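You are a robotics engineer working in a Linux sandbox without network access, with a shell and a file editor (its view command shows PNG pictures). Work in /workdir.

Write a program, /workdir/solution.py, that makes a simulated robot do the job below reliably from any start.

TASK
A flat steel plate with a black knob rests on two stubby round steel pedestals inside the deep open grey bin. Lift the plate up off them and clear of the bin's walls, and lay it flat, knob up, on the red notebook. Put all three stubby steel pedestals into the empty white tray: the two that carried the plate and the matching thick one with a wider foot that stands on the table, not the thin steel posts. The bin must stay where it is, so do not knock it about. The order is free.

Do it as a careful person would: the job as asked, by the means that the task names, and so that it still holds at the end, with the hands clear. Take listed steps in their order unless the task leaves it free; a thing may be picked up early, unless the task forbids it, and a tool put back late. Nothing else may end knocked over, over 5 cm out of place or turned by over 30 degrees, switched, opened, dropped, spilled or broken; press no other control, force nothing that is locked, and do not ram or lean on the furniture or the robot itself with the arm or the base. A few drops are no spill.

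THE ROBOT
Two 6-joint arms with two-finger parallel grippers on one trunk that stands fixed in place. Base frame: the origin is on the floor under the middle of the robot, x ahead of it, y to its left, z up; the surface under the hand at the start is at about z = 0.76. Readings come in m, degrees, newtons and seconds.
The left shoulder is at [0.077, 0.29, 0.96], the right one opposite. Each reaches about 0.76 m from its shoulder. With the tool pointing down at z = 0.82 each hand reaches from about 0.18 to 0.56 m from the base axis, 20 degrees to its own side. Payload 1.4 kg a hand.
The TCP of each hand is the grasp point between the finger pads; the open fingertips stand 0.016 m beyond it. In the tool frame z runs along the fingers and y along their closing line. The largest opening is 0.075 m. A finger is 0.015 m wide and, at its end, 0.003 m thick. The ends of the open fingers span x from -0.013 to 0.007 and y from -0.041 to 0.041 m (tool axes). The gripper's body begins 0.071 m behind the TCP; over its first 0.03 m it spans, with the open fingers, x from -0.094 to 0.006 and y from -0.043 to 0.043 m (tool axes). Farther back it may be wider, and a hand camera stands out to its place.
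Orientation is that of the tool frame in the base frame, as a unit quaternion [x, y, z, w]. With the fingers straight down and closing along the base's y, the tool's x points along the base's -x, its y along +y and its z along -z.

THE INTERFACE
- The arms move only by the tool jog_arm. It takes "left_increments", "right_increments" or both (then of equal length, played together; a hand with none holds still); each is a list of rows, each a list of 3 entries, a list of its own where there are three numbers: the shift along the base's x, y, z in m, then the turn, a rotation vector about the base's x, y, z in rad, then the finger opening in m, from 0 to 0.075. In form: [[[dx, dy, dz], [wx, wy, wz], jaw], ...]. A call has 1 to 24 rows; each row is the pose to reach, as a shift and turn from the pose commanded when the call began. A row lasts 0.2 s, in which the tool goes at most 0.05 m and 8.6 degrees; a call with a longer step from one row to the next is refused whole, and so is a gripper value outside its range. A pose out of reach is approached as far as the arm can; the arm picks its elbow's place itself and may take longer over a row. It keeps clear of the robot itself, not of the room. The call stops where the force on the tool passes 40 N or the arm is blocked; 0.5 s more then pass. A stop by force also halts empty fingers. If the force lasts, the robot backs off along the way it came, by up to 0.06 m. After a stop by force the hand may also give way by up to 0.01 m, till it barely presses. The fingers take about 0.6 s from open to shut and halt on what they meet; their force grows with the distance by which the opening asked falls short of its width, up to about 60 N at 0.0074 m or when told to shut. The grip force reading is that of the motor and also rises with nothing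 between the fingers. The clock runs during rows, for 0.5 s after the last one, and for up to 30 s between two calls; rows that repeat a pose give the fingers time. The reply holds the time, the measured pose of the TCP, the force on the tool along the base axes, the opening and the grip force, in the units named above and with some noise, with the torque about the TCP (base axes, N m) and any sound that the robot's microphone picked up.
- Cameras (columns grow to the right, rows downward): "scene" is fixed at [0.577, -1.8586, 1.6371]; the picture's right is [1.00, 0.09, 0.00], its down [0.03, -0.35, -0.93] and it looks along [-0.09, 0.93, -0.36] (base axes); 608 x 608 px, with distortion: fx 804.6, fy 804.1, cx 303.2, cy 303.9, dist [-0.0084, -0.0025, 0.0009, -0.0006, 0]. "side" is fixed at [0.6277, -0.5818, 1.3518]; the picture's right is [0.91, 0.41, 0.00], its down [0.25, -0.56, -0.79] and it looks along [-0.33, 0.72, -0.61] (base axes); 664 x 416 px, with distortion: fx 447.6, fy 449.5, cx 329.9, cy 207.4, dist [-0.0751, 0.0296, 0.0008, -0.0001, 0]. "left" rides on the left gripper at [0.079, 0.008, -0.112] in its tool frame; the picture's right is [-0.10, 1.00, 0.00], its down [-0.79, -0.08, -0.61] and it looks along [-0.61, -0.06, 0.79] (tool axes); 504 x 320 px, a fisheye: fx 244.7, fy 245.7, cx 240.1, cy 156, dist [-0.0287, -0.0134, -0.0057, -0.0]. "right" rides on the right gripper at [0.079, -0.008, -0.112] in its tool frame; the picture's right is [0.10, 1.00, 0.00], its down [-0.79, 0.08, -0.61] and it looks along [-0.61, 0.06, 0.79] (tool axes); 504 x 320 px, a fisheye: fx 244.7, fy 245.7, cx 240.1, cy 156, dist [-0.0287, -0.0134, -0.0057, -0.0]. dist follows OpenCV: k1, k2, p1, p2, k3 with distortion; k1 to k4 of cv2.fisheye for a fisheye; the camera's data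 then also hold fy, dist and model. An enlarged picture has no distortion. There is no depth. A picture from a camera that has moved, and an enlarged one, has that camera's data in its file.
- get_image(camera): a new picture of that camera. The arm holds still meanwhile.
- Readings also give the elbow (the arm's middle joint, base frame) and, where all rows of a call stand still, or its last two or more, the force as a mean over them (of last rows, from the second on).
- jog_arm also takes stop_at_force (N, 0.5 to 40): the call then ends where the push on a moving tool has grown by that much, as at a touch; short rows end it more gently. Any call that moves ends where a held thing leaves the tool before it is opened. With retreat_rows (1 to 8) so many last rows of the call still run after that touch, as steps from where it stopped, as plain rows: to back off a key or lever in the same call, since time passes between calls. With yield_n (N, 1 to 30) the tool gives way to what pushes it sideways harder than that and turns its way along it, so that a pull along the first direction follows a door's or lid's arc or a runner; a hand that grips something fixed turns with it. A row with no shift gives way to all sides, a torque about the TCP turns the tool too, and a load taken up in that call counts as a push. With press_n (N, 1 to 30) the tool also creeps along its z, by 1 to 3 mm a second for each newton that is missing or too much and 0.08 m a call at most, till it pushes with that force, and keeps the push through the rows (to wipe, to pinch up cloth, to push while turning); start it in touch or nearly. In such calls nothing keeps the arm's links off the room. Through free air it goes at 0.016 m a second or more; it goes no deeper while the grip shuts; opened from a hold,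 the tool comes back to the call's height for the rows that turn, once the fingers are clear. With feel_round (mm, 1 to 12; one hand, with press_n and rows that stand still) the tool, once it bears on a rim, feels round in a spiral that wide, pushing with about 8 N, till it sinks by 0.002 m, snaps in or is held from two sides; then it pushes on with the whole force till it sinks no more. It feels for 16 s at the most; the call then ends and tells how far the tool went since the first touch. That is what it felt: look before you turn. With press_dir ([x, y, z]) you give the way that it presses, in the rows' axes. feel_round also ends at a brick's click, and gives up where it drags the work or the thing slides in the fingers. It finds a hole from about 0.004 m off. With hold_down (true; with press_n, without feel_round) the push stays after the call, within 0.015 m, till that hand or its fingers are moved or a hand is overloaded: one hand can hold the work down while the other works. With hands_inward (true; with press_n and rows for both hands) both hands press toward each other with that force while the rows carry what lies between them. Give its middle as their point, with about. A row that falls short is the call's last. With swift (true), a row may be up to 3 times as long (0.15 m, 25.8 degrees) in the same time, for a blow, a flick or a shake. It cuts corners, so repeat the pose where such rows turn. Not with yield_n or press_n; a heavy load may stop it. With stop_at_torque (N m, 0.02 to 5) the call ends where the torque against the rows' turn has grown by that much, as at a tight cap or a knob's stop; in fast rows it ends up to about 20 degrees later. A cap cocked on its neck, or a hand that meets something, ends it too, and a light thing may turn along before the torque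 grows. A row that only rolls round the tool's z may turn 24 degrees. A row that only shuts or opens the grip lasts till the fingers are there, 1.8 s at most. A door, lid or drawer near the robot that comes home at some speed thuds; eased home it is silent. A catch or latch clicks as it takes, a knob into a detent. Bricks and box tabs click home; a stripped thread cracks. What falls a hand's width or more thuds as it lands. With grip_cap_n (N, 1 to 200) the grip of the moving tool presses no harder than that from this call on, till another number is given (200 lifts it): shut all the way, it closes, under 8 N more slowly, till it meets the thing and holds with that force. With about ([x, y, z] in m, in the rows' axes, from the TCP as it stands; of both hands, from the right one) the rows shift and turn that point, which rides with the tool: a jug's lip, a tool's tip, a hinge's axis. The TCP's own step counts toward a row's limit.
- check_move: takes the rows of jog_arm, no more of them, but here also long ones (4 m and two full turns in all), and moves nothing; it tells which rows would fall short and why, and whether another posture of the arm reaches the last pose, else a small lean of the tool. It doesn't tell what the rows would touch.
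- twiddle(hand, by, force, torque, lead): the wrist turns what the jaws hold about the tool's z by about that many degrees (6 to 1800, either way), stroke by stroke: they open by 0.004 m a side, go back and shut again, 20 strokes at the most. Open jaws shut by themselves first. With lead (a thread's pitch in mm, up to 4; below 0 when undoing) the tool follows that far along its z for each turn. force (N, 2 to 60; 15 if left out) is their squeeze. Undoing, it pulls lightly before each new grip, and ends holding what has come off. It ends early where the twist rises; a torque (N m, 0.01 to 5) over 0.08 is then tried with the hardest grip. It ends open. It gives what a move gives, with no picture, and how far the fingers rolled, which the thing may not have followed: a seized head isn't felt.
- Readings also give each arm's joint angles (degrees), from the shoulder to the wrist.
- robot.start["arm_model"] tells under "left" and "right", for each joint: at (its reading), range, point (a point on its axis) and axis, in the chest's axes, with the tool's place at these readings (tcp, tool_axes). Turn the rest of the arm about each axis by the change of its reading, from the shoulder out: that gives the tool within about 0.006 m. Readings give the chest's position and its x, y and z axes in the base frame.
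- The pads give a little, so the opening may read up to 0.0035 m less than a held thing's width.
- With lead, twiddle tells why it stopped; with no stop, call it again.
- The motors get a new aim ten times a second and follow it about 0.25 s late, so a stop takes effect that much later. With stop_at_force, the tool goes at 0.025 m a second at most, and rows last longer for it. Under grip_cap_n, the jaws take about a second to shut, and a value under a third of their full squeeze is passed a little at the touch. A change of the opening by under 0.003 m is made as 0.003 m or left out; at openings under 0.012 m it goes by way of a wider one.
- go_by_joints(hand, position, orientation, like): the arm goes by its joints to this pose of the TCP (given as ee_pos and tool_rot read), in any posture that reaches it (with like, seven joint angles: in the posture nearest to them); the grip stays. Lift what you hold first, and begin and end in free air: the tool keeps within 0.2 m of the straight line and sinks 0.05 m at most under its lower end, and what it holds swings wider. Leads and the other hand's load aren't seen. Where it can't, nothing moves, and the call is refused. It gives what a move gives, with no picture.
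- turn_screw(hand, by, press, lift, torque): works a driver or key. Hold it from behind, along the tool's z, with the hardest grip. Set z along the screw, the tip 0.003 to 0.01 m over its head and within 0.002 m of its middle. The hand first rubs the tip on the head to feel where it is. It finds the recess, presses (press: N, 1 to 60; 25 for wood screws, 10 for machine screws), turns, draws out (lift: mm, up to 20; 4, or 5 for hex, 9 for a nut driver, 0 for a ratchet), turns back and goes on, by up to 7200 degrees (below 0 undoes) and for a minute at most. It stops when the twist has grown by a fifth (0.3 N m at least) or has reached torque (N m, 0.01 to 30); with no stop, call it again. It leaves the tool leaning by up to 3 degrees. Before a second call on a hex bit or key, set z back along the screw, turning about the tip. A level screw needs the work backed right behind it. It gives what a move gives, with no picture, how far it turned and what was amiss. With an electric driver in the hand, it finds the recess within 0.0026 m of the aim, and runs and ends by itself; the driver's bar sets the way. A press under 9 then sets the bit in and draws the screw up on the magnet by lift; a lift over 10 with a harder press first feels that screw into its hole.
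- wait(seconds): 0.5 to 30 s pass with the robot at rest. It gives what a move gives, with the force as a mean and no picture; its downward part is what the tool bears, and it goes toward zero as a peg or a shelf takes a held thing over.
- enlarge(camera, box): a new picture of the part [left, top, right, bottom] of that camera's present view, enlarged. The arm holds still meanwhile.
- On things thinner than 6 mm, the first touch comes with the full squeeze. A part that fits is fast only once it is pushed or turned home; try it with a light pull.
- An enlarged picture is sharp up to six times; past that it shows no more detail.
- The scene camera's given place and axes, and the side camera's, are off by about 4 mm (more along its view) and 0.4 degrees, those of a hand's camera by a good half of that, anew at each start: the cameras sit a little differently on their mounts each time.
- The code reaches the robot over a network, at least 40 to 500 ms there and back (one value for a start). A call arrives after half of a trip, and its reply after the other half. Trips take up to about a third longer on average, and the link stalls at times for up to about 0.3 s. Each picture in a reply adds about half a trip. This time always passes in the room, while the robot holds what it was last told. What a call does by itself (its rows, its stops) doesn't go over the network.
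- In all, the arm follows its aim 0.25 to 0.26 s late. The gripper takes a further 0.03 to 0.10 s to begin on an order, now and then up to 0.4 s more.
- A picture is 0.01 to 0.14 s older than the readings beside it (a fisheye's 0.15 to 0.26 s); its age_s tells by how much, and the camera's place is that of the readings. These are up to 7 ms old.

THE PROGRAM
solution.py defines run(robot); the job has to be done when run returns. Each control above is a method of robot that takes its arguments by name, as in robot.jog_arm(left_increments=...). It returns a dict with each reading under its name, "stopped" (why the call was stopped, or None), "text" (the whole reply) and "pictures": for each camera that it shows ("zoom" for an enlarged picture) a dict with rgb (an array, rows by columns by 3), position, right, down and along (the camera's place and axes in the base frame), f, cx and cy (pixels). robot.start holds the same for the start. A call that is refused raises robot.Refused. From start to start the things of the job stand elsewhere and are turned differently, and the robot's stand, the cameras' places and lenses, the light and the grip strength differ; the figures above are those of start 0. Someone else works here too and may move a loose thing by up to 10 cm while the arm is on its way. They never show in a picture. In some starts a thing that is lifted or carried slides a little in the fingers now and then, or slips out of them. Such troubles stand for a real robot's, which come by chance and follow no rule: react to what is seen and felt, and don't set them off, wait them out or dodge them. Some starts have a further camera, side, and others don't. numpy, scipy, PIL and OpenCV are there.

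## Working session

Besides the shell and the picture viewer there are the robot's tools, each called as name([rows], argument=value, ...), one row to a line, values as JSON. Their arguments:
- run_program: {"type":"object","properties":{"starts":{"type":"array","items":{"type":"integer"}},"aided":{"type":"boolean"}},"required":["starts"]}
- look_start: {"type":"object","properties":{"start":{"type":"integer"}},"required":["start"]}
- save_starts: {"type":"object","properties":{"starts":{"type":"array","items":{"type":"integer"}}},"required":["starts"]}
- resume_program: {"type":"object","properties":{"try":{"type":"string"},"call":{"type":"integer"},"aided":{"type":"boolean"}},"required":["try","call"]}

Start 0 reads:
time_s: 0.0
left_ee_pos: [0.3025, 0.1425, 1.0079]
left_tool_rot: [0.002, 1.0, 0.001, 0.003]
left_ft_force: [-0.1, 0.3, 0.6]
left_torque: [0.02, -0.01, -0.03]
left_gripper_width: 0.075
left_grasp_force: 0.0
left_joint angles: [28.9, 12.2, 0.0, 84.7, 83.0, 90.3, 28.8]
left_elbow: [0.1259, 0.263, 1.218]
right_ee_pos: [0.3377, -0.2014, 0.9594]
right_tool_rot: [-0.002, 1.0, 0.005, -0.001]
right_ft_force: [0.3, -0.5, 0.0]
right_torque: [-0.01, -0.02, 0.02]
right_gripper_width: 0.075
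right_grasp_force: 0.0
right_joint angles: [16.8, 14.2, 0.0, 93.3, 72.5, 89.4, 16.5]
right_elbow: [0.1411, -0.276, 1.2159]
chest position: [-0.0, -0.0001, 0.9601]
chest axes: [[1.0, -0.0002, 0.0], [0.0002, 1.0, 0.0], [0.0, 0.0, 1.0]]
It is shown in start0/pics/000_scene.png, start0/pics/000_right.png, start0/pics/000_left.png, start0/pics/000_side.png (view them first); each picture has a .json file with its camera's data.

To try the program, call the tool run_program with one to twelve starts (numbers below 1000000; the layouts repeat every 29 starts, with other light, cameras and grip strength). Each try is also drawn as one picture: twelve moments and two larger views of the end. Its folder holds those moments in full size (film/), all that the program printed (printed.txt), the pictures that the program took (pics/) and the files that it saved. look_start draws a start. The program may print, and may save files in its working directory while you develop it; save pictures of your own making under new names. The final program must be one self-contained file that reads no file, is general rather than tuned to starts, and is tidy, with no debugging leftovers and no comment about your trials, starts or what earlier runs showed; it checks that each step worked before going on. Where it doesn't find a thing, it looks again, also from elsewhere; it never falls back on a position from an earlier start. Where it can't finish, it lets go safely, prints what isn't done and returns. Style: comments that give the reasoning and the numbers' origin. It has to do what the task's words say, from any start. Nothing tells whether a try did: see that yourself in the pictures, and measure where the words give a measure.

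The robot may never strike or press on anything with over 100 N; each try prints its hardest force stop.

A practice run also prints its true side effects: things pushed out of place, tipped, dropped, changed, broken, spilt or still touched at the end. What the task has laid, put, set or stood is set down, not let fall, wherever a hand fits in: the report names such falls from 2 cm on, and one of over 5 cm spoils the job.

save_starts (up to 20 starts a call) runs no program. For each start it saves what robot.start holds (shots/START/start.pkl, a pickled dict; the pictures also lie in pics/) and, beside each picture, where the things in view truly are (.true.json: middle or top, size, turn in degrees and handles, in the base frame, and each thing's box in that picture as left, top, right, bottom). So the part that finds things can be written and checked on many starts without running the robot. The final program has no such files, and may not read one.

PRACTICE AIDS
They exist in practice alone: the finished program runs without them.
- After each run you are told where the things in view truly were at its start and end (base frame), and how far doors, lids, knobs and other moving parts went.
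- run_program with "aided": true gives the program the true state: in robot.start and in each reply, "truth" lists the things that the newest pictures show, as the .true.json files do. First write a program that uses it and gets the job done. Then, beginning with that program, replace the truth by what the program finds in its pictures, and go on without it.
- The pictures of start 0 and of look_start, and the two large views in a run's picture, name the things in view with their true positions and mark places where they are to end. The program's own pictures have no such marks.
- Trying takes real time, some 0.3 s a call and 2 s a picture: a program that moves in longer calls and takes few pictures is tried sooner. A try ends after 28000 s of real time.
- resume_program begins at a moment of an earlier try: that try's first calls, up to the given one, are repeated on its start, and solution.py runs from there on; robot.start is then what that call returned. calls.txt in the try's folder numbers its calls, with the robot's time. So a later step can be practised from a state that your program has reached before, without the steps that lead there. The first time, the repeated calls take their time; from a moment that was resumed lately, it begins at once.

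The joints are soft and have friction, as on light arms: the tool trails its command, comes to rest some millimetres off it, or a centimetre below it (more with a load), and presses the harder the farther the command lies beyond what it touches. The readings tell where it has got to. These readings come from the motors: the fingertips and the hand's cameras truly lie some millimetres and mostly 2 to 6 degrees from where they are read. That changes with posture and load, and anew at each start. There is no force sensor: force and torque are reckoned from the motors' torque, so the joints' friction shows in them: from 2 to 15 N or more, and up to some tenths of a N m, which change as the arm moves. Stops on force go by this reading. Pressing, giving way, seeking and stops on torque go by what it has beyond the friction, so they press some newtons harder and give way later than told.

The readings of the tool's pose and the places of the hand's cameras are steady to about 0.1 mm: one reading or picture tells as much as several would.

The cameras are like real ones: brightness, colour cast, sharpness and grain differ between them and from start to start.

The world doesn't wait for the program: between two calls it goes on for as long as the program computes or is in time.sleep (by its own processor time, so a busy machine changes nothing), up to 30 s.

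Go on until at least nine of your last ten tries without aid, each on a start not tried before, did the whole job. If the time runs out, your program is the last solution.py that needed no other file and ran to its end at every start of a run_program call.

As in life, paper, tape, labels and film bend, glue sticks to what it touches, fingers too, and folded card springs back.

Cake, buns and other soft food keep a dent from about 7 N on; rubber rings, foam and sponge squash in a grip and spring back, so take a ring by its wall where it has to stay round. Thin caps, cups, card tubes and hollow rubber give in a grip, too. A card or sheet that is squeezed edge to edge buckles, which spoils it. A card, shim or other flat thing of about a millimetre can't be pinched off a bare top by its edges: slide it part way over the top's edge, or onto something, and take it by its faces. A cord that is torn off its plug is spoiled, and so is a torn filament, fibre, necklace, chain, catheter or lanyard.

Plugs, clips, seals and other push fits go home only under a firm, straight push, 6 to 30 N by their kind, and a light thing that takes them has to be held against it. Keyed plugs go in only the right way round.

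```bash
cd /workdir && ls -laR . | head -50 && cat start0/pics/*.json
```

```text
.:
total 16
drwxr-xr-x  4 agent agent 4096 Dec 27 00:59 .
drwxr-xr-x 22 root  root  4096 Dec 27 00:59 ..
drwxr-xr-x  2 agent agent 4096 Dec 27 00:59 pics
drwxr-xr-x  3 agent agent 4096 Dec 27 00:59 start0

./pics:
total 8
drwxr-xr-x 2 agent agent 4096 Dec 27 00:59 .
drwxr-xr-x 4 agent agent 4096 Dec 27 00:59 ..

./start0:
total 12
drwxr-xr-x 3 agent agent 4096 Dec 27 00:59 .
drwxr-xr-x 4 agent agent 4096 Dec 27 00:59 ..
drwxr-xr-x 2 agent agent 4096 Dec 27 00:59 pics

./start0/pics:
total 1544
drwxr-xr-x 2 agent agent   4096 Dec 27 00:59 .
drwxr-xr-x 3 agent agent   4096 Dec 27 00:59 ..
-rw-r--r-- 1 agent agent    274 Jan  1  1970 000_left.json
-rw-r--r-- 1 agent agent 270007 Jan  1  1970 000_left.png
-rw-r--r-- 1 agent agent    274 Jan  1  1970 000_right.json
-rw-r--r-- 1 agent agent 251587 Jan  1  1970 000_right.png
-rw-r--r-- 1 agent agent    277 Jan  1  1970 000_scene.json
-rw-r--r-- 1 agent agent 587468 Jan  1  1970 000_scene.png
-rw-r--r-- 1 agent agent    277 Jan  1  1970 000_side.json
-rw-r--r-- 1 agent agent 439919 Jan  1  1970 000_side.png
{"position": [0.223, 0.1505, 1.1199], "right": [0.1002, 0.9949, 0.0036], "down": [0.7842, -0.0813, 0.6151], "along": [0.6123, -0.0589, -0.7884], "f": 244.7, "cx": 240.1, "cy": 156.0, "fy": 245.7, "dist": [-0.0287, -0.0134, -0.0057, -0.0], "model": "fisheye", "age_s": 0.164}{"position": [0.259, -0.2111, 1.0714], "right": [-0.1021, 0.9947, 0.0103], "down": [0.7884, 0.0746, 0.6107], "along": [0.6067, 0.0704, -0.7918], "f": 244.7, "cx": 240.1, "cy": 156.0, "fy": 245.7, "dist": [-0.0287, -0.0134, -0.0057, -0.0], "model": "fisheye", "age_s": 0.238}{"position": [0.577, -1.8586, 1.6371], "right": [0.9955, 0.0949, 0.0], "down": [0.0338, -0.3546, -0.9344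], "along": [-0.0887, 0.9302, -0.3562], "f": 804.6, "cx": 303.2, "cy": 303.9, "fy": 804.1, "dist": [-0.0084, -0.0025, 0.0009, -0.0006, 0], "model": "radial", "age_s": 0.051}{"position": [0.6277, -0.5818, 1.3518], "right": [0.9105, 0.4135, 0.0], "down": [0.2542, -0.5597, -0.7887], "along": [-0.3261, 0.7182, -0.6147], "f": 447.6, "cx": 329.9, "cy": 207.4, "fy": 449.5, "dist": [-0.0751, 0.0296, 0.0008, -0.0001, 0], "model": "radial", "age_s": 0.113}
```

View /workdir/start0/pics/000_scene.png

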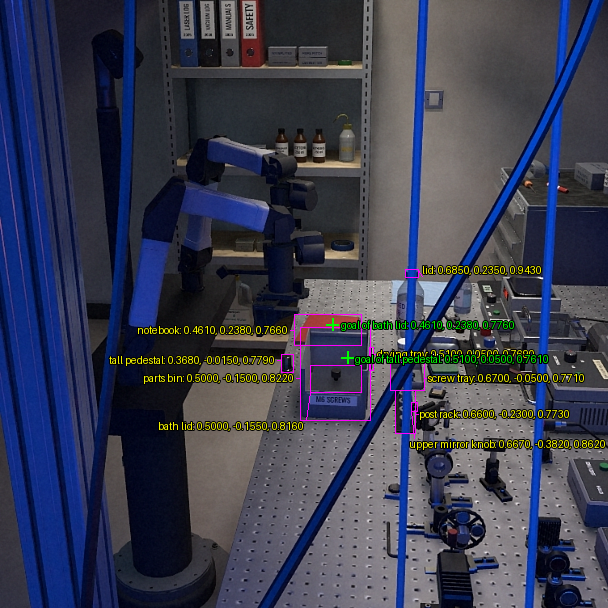

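View /workdir/start0/pics/000_side.png

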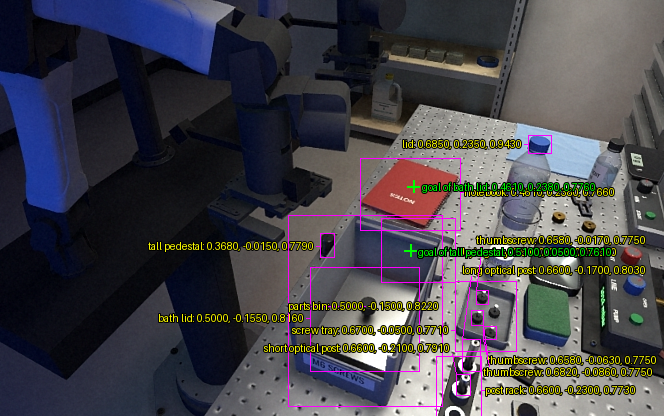

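View /workdir/start0/pics/000_left.png

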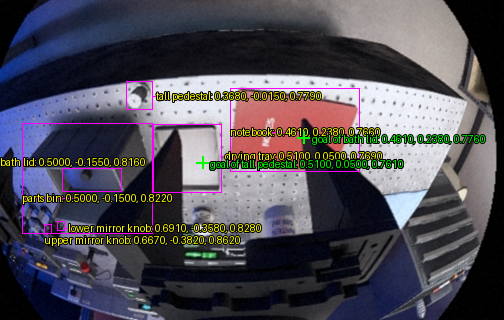

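View /workdir/start0/pics/000_right.png

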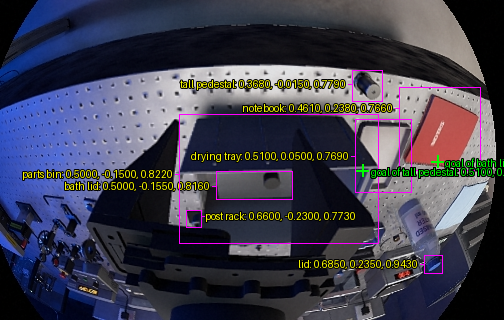

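save_starts(starts=[0,1,2,3,4,5,6,7,8,9,10,11,12,13,14,15,16,17,18,19])

```text
shots/0: start.pkl, pics/000_scene.true.json, pics/000_right.true.json, pics/000_left.true.json, pics/000_side.true.json
shots/1: start.pkl, pics/000_scene.true.json, pics/000_right.true.json, pics/000_left.true.json, pics/000_side.true.json
shots/2: start.pkl, pics/000_scene.true.json, pics/000_right.true.json, pics/000_left.true.json, pics/000_side.true.json
shots/3: start.pkl, pics/000_scene.true.json, pics/000_right.true.json, pics/000_left.true.json, pics/000_side.true.json
shots/4: start.pkl, pics/000_scene.true.json, pics/000_right.true.json, pics/000_left.true.json, pics/000_side.true.json
shots/5: start.pkl, pics/000_scene.true.json, pics/000_right.true.json, pics/000_left.true.json, pics/000_side.true.json
shots/6: start.pkl, pics/000_scene.true.json, pics/000_right.true.json, pics/000_left.true.json, pics/000_side.true.json
shots/7: start.pkl, pics/000_scene.true.json, pics/000_right.true.json, pics/000_left.true.json, pics/000_side.true.json
shots/8: start.pkl, pics/000_scene.true.json, pics/000_right.true.json, pics/000_left.true.json, pics/000_side.true.json
shots/9: start.pkl, pics/000_scene.true.json, pics/000_right.true.json, pics/000_left.true.json, pics/000_side.true.json
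shots/10: start.pkl, pics/000_scene.true.json, pics/000_right.true.json, pics/000_left.true.json, pics/000_side.true.json
shots/11: start.pkl, pics/000_scene.true.json, pics/000_right.true.json, pics/000_left.true.json, pics/000_side.true.json
shots/12: start.pkl, pics/000_scene.true.json, pics/000_right.true.json, pics/000_left.true.json, pics/000_side.true.json
shots/13: start.pkl, pics/000_scene.true.json, pics/000_right.true.json, pics/000_left.true.json, pics/000_side.true.json
shots/14: start.pkl, pics/000_scene.true.json, pics/000_right.true.json, pics/000_left.true.json, pics/000_side.true.json
shots/15: start.pkl, pics/000_scene.true.json, pics/000_right.true.json, pics/000_left.true.json, pics/000_side.true.json
shots/16: start.pkl, pics/000_scene.true.json, pics/000_right.true.json, pics/000_left.true.json, pics/000_side.true.json
shots/17: start.pkl, pics/000_scene.true.json, pics/000_right.true.json, pics/000_left.true.json, pics/000_side.true.json
shots/18: start.pkl, pics/000_scene.true.json, pics/000_right.true.json, pics/000_left.true.json, pics/000_side.true.json
shots/19: start.pkl, pics/000_scene.true.json, pics/000_right.true.json, pics/000_left.true.json, pics/000_side.true.json
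```

```bash
cd /workdir && nproc && free -g && python3 -c "import cv2, scipy, numpy, sys; print(cv2.__version__, scipy.__version__, numpy.__version__, sys.version)"; pip list 2>/dev/null
```

```text
2
               total        used        free      shared  buff/cache   available
Mem:               3           0           3           0           0           3
Swap:              0           0           0
4.12.0 1.16.1 2.3.5 3.13.15 (main, Aug  5 2026, 12:25:43) [GCC 15.3.0]
```

save_starts(starts=[20,21,22,23,24,25,26,27,28,29,30,31,32,33,34,35,36,37,38,39])

```text
shots/20: start.pkl, pics/000_scene.true.json, pics/000_right.true.json, pics/000_left.true.json, pics/000_side.true.json
shots/21: start.pkl, pics/000_scene.true.json, pics/000_right.true.json, pics/000_left.true.json, pics/000_side.true.json
shots/22: start.pkl, pics/000_scene.true.json, pics/000_right.true.json, pics/000_left.true.json, pics/000_side.true.json
shots/23: start.pkl, pics/000_scene.true.json, pics/000_right.true.json, pics/000_left.true.json, pics/000_side.true.json
shots/24: start.pkl, pics/000_scene.true.json, pics/000_right.true.json, pics/000_left.true.json, pics/000_side.true.json
shots/25: start.pkl, pics/000_scene.true.json, pics/000_right.true.json, pics/000_left.true.json, pics/000_side.true.json
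shots/26: start.pkl, pics/000_scene.true.json, pics/000_right.true.json, pics/000_left.true.json, pics/000_side.true.json
shots/27: start.pkl, pics/000_scene.true.json, pics/000_right.true.json, pics/000_left.true.json, pics/000_side.true.json
shots/28: start.pkl, pics/000_scene.true.json, pics/000_right.true.json, pics/000_left.true.json, pics/000_side.true.json
shots/29: start.pkl, pics/000_scene.true.json, pics/000_right.true.json, pics/000_left.true.json, pics/000_side.true.json
shots/30: start.pkl, pics/000_scene.true.json, pics/000_right.true.json, pics/000_left.true.json, pics/000_side.true.json
shots/31: start.pkl, pics/000_scene.true.json, pics/000_right.true.json, pics/000_left.true.json, pics/000_side.true.json
shots/32: start.pkl, pics/000_scene.true.json, pics/000_right.true.json, pics/000_left.true.json, pics/000_side.true.json
shots/33: start.pkl, pics/000_scene.true.json, pics/000_right.true.json, pics/000_left.true.json, pics/000_side.true.json
shots/34: start.pkl, pics/000_scene.true.json, pics/000_right.true.json, pics/000_left.true.json, pics/000_side.true.json
shots/35: start.pkl, pics/000_scene.true.json, pics/000_right.true.json, pics/000_left.true.json, pics/000_side.true.json
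shots/36: start.pkl, pics/000_scene.true.json, pics/000_right.true.json, pics/000_left.true.json, pics/000_side.true.json
shots/37: start.pkl, pics/000_scene.true.json, pics/000_right.true.json, pics/000_left.true.json, pics/000_side.true.json
shots/38: start.pkl, pics/000_scene.true.json, pics/000_right.true.json, pics/000_left.true.json, pics/000_side.true.json
shots/39: start.pkl, pics/000_scene.true.json, pics/000_right.true.json, pics/000_left.true.json, pics/000_side.true.json
```

```bash
cd /workdir && ls shots/0 shots/0/pics && cat shots/0/pics/000_side.true.json && echo && cat shots/0/pics/000_right.true.json && python3 -c "
import pickle
s=pickle.load(open('shots/0/start.pkl','rb'))
for k,v in s.items():
    if k=='pictures':
        for c,p in v.items(): print(c,{kk:(vv if kk!='rgb' else vv.shape) for kk,vv in p.items()})
    else: print(k,':',v)
"
```

```text
shots/0:
pics
start.pkl

shots/0/pics:
000_left.json
000_left.png
000_left.true.json
000_right.json
000_right.png
000_right.true.json
000_scene.json
000_scene.png
000_scene.true.json
000_side.json
000_side.png
000_side.true.json
{"time_s": 0.0, "things": [{"name": "bath lid", "centre": [0.5, -0.155, 0.816], "size": [0.165, 0.116, 0.028], "yaw": -90.0, "tilt": 0, "foot_top_z": [0.802, 0.83], "box": [310, 267, 419, 371]}, {"name": "notebook", "centre": [0.461, 0.238, 0.766], "size": [0.155, 0.21, 0.013], "yaw": 173.0, "tilt": 0, "foot_top_z": [0.76, 0.773], "box": [360, 158, 460, 230]}, {"name": "drying tray", "top": [0.51, 0.05, 0.761], "size": [0.138, 0.098], "yaw": 0.0}, {"name": "tall pedestal", "centre": [0.368, -0.015, 0.779], "size": [0.032, 0.032, 0.038], "yaw": 73.0, "tilt": 0, "foot_top_z": [0.76, 0.798], "box": [320, 233, 334, 257]}, {"name": "parts bin", "centre": [0.5, -0.15, 0.822], "size":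 [0.15, 0.235, 0.125], "yaw": 0.0, "tilt": 0, "foot_top_z": [0.76, 0.885], "handles": [[0.5, -0.265, 0.825]], "box": [288, 215, 442, 406]}, {"name": "drying tray", "centre": [0.51, 0.05, 0.769], "size": [0.15, 0.11, 0.018], "yaw": 0.0, "tilt": 0, "foot_top_z": [0.76, 0.778], "box": [381, 218, 455, 282]}, {"name": "long optical post", "centre": [0.66, -0.17, 0.803], "size": [0.013, 0.013, 0.075], "yaw": -90.0, "tilt": 0, "foot_top_z": [0.766, 0.841], "box": [462, 339, 480, 371]}, {"name": "short optical post", "centre": [0.66, -0.21, 0.791], "size": [0.013, 0.013, 0.05], "yaw": -90.0, "tilt": 0, "foot_top_z": [0.766, 0.816], "box": [456, 374, 470, 395]}, {"name": "post rack", "centre": [0.66, -0.23, 0.773], "size": [0.17, 0.04, 0.026], "yaw": -90.0, "tilt": 0, "foot_top_z": [0.76, 0.786], "box": [436, 356, 481, 425]}, {"name": "upper mirror knob", "centre": [0.667, -0.382, 0.862], "handles": [[0.667, -0.382, 0.862]], "moves": "turns", "axis": [0.71, -0.71, 0.0], "pivot": [0.667, -0.382, 0.862], "now": 0.0, "shut_open": [0.0, 120.0]}, {"name": "thumbscrew", "centre": [0.658, -0.063, 0.775], "size": [0.018, 0.018, 0.022], "yaw": -90.0, "tilt": 0, "foot_top_z": [0.764, 0.786], "box": [471, 310, 483, 325]}, {"name": "lid", "centre": [0.685, 0.235, 0.943], "size": [0.036, 0.036, 0.016], "yaw": -90.0, "tilt": 0, "foot_top_z": [0.935, 0.951], "box": [528, 135, 551, 153]}, {"name": "lower mirror knob", "centre": [0.691, -0.358, 0.828], "handles": [[0.691, -0.358, 0.828]], "moves": "turns", "axis": [0.71, -0.71, 0.0], "pivot": [0.691, -0.358, 0.828], "now": 0.0, "shut_open": [0.0, 120.0]}, {"name": "thumbscrew", "centre": [0.682, -0.086, 0.775], "size": [0.018, 0.018, 0.022], "yaw": -90.0, "tilt": 0, "foot_top_z": [0.764, 0.786], "box": [483, 326, 496, 339]}, {"name": "screw tray",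 "centre": [0.67, -0.05, 0.771], "size": [0.11, 0.08, 0.022], "yaw": -90.0, "tilt": 0, "foot_top_z": [0.76, 0.782], "box": [455, 281, 516, 351]}, {"name": "thumbscrew", "centre": [0.658, -0.017, 0.775], "size": [0.018, 0.018, 0.022], "yaw": -90.0, "tilt": 0, "foot_top_z": [0.764, 0.786], "box": [476, 290, 488, 304]}]}
{"time_s": 0.0, "things": [{"name": "bath lid", "centre": [0.5, -0.155, 0.816], "size": [0.165, 0.116, 0.028], "yaw": -90.0, "tilt": 0, "foot_top_z": [0.802, 0.83], "box": [216, 171, 292, 199]}, {"name": "notebook", "centre": [0.461, 0.238, 0.766], "size": [0.155, 0.21, 0.013], "yaw": 173.0, "tilt": 0, "foot_top_z": [0.76, 0.773], "box": [399, 87, 480, 170]}, {"name": "drying tray", "top": [0.51, 0.05, 0.761], "size": [0.138, 0.098], "yaw": 0.0}, {"name": "tall pedestal", "centre": [0.368, -0.015, 0.779], "size": [0.032, 0.032, 0.038], "yaw": 73.0, "tilt": 0, "foot_top_z": [0.76, 0.798], "box": [352, 70, 382, 101]}, {"name": "parts bin", "centre": [0.5, -0.15, 0.822], "size": [0.15, 0.235, 0.125], "yaw": 0.0, "tilt": 0, "foot_top_z": [0.76, 0.885], "handles": [[0.5, -0.265, 0.825]], "box": [179, 114, 378, 243]}, {"name": "drying tray", "centre": [0.51, 0.05, 0.769], "size": [0.15, 0.11, 0.018], "yaw": 0.0, "tilt": 0, "foot_top_z": [0.76, 0.778], "box": [355, 119, 411, 192]}, {"name": "long optical post", "centre": [0.66, -0.17, 0.803], "size": [0.013, 0.013, 0.075], "yaw": -90.0, "tilt": 0, "foot_top_z": [0.766, 0.841]}, {"name": "short optical post", "centre": [0.66, -0.21, 0.791], "size": [0.013, 0.013, 0.05], "yaw": -90.0, "tilt": 0, "foot_top_z": [0.766, 0.816]}, {"name": "post rack", "centre": [0.66, -0.23, 0.773], "size": [0.17, 0.04, 0.026], "yaw": -90.0, "tilt": 0, "foot_top_z": [0.76, 0.786], "box": [186, 210, 201, 227]}, {"name": "upper mirror knob",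 "centre": [0.667, -0.382, 0.862], "handles": [[0.667, -0.382, 0.862]], "moves": "turns", "axis": [0.71, -0.71, 0.0], "pivot": [0.667, -0.382, 0.862], "now": 0.0, "shut_open": [0.0, 120.0]}, {"name": "thumbscrew", "centre": [0.658, -0.063, 0.775], "size": [0.018, 0.018, 0.022], "yaw": -90.0, "tilt": 0, "foot_top_z": [0.764, 0.786]}, {"name": "lid", "centre": [0.685, 0.235, 0.943], "size": [0.036, 0.036, 0.016], "yaw": -90.0, "tilt": 0, "foot_top_z": [0.935, 0.951], "box": [424, 255, 442, 273]}, {"name": "lower mirror knob", "centre": [0.691, -0.358, 0.828], "handles": [[0.691, -0.358, 0.828]], "moves": "turns", "axis": [0.71, -0.71, 0.0], "pivot": [0.691, -0.358, 0.828], "now": 0.0, "shut_open": [0.0, 120.0]}, {"name": "thumbscrew", "centre": [0.682, -0.086, 0.775], "size": [0.018, 0.018, 0.022], "yaw": -90.0, "tilt": 0, "foot_top_z": [0.764, 0.786]}, {"name": "screw tray", "centre": [0.67, -0.05, 0.771], "size": [0.11, 0.08, 0.022], "yaw": -90.0, "tilt": 0, "foot_top_z": [0.76, 0.782]}, {"name": "thumbscrew", "centre": [0.658, -0.017, 0.775], "size": [0.018, 0.018, 0.022], "yaw": -90.0, "tilt": 0, "foot_top_z": [0.764, 0.786]}]}stopped : None
text : time_s: 0.0
left_ee_pos: [0.3025, 0.1425, 1.0079]
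left_tool_rot: [0.002, 1.0, 0.001, 0.003]
left_ft_force: [-0.1, 0.3, 0.6]
left_torque: [0.02, -0.01, -0.03]
left_gripper_width: 0.075
left_grasp_force: 0.0
left_joint angles: [28.9, 12.2, 0.0, 84.7, 83.0, 90.3, 28.8]
left_elbow: [0.1259, 0.263, 1.218]
right_ee_pos: [0.3377, -0.2014, 0.9594]
right_tool_rot: [-0.002, 1.0, 0.005, -0.001]
right_ft_force: [0.3, -0.5, 0.0]
right_torque: [-0.01, -0.02, 0.02]
right_gripper_width: 0.075
right_grasp_force: 0.0
right_joint angles: [16.8, 14.2, 0.0, 93.3, 72.5, 89.4, 16.5]
right_elbow: [0.1411, -0.276, 1.2159]
chest position: [-0.0, -0.0001, 0.9601]
chest axes: [[1.0, -0.0002, 0.0], [0.0002, 1.0, 0.0], [0.0, 0.0, 1.0]]
time_s : 0.0
left_ee_pos : [0.3025, 0.1425, 1.0079]
left_tool_rot : [0.002, 1.0, 0.001, 0.003]
left_ft_force : [-0.1, 0.3, 0.6]
left_torque : [0.02, -0.01, -0.03]
left_gripper_width : 0.075
left_grasp_force : 0.0
left_joint angles : [28.9, 12.2, 0.0, 84.7, 83.0, 90.3, 28.8]
left_elbow : [0.1259, 0.263, 1.218]
right_ee_pos : [0.3377, -0.2014, 0.9594]
right_tool_rot : [-0.002, 1.0, 0.005, -0.001]
right_ft_force : [0.3, -0.5, 0.0]
right_torque : [-0.01, -0.02, 0.02]
right_gripper_width : 0.075
right_grasp_force : 0.0
right_joint angles : [16.8, 14.2, 0.0, 93.3, 72.5, 89.4, 16.5]
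right_elbow : [0.1411, -0.276, 1.2159]
chest position : [-0.0, -0.0001, 0.9601]
chest axes : [[1.0, -0.0002, 0.0], [0.0002, 1.0, 0.0], [0.0, 0.0, 1.0]]
scene {'position': array([ 0.577 , -1.8586,  1.6371]), 'right': array([0.9955, 0.0949, 0.    ]), 'down': array([ 0.0338, -0.3546, -0.9344]), 'along': array([-0.0887,  0.9302, -0.3562]), 'f': 804.6, 'cx': 303.2, 'cy': 303.9, 'fy': 804.1, 'dist': array([-0.0084, -0.0025,  0.0009, -0.0006,  0.    ]), 'model': 'radial', 'age_s': 0.051, 'rgb': (608, 608, 3)}
right {'position': array([ 0.259 , -0.2111,  1.0714]), 'right': array([-0.1021,  0.9947,  0.0103]), 'down': array([0.7884, 0.0746, 0.6107]), 'along': array([ 0.6067,  0.0704, -0.7918]), 'f': 244.7, 'cx': 240.1, 'cy': 156.0, 'fy': 245.7, 'dist': array([-0.0287, -0.0134, -0.0057, -0.    ]), 'model': 'fisheye', 'age_s': 0.238, 'rgb': (320, 504, 3)}
left {'position': array([0.223 , 0.1505, 1.1199]), 'right': array([0.1002, 0.9949, 0.0036]), 'down': array([ 0.7842, -0.0813,  0.6151]), 'along': array([ 0.6123, -0.0589, -0.7884]), 'f': 244.7, 'cx': 240.1, 'cy': 156.0, 'fy': 245.7, 'dist': array([-0.0287, -0.0134, -0.0057, -0.    ]), 'model': 'fisheye', 'age_s': 0.164, 'rgb': (320, 504, 3)}
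side {'position': array([ 0.6277, -0.5818,  1.3518]), 'right': array([0.9105, 0.4135, 0.    ]), 'down': array([ 0.2542, -0.5597, -0.7887]), 'along': array([-0.3261,  0.7182, -0.6147]), 'f': 447.6, 'cx': 329.9, 'cy': 207.4, 'fy': 449.5, 'dist': array([-0.0751,  0.0296,  0.0008, -0.0001,  0.    ]), 'model': 'radial', 'age_s': 0.113, 'rgb': (416, 664, 3)}
arm_model : {'left': {'at': [28.93, 12.2, 0.0, 84.67, 82.97, 90.26, 28.76], 'range': [[-148.0, 173.0], [-88.0, 118.0], [0.0, 0.0], [2.0, 175.0], [-88.0, 88.0], [2.0, 178.0], [-118.0, 118.0]], 'point': [[0.06, 0.3, -0.0409], [0.0775, 0.2903, 0.0], [0.0775, 0.2903, 0.0], [0.1263, 0.2633, 0.258], [0.3455, 0.1422, 0.2883], [0.3803, 0.123, 0.2144], [0.3458, 0.1422, 0.179]], 'axis': [[0.0, 0.0, -1.0], [0.4837, 0.8752, 0.0], [0.0, 0.0, 0.0], [0.4837, 0.8752, 0.0], [0.4837, 0.8752, 0.0], [0.8752, -0.4837, 0.0028], [-0.0046, -0.0026, 1.0]], 'slides': [False, False, False, False, False, False, False], 'tcp': [0.3024, 0.1427, 0.0478], 'tool_axes': [[-1.0, 0.003, -0.0046], [0.003, 1.0, 0.0026], [0.0046, 0.0026, -1.0]]}, 'right': {'at': [16.77, 14.19, 0.0, 93.29, 72.5, 89.43, 16.53], 'range': [[-148.0, 173.0], [-88.0, 118.0], [0.0, 0.0], [2.0, 175.0], [-88.0, 88.0], [2.0, 178.0], [-118.0, 118.0]], 'point': [[0.06, -0.3, -0.0409], [0.0791, -0.2942, 0.0], [0.0791, -0.2942, 0.0], [0.1411, -0.2755, 0.2559], [0.3821, -0.2029, 0.2396], [0.42, -0.1915, 0.1656], [0.3821, -0.2026, 0.1303]], 'axis': [[0.0, 0.0, 1.0], [-0.2885, 0.9575, 0.0], [0.0, 0.0, 0.0], [-0.2885, 0.9575, 0.0], [-0.2885, 0.9575, 0.0], [-0.9575, -0.2885, -0.0004], [-0.0025, 0.0097, -1.0]], 'slides': [False, False, False, False, False, False, False], 'tcp': [0.3377, -0.2015, -0.0006], 'tool_axes': [[-1.0, -0.0041, 0.0025], [-0.0041, 0.9999, 0.0097], [-0.0025, 0.0097, -1.0]]}}
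```

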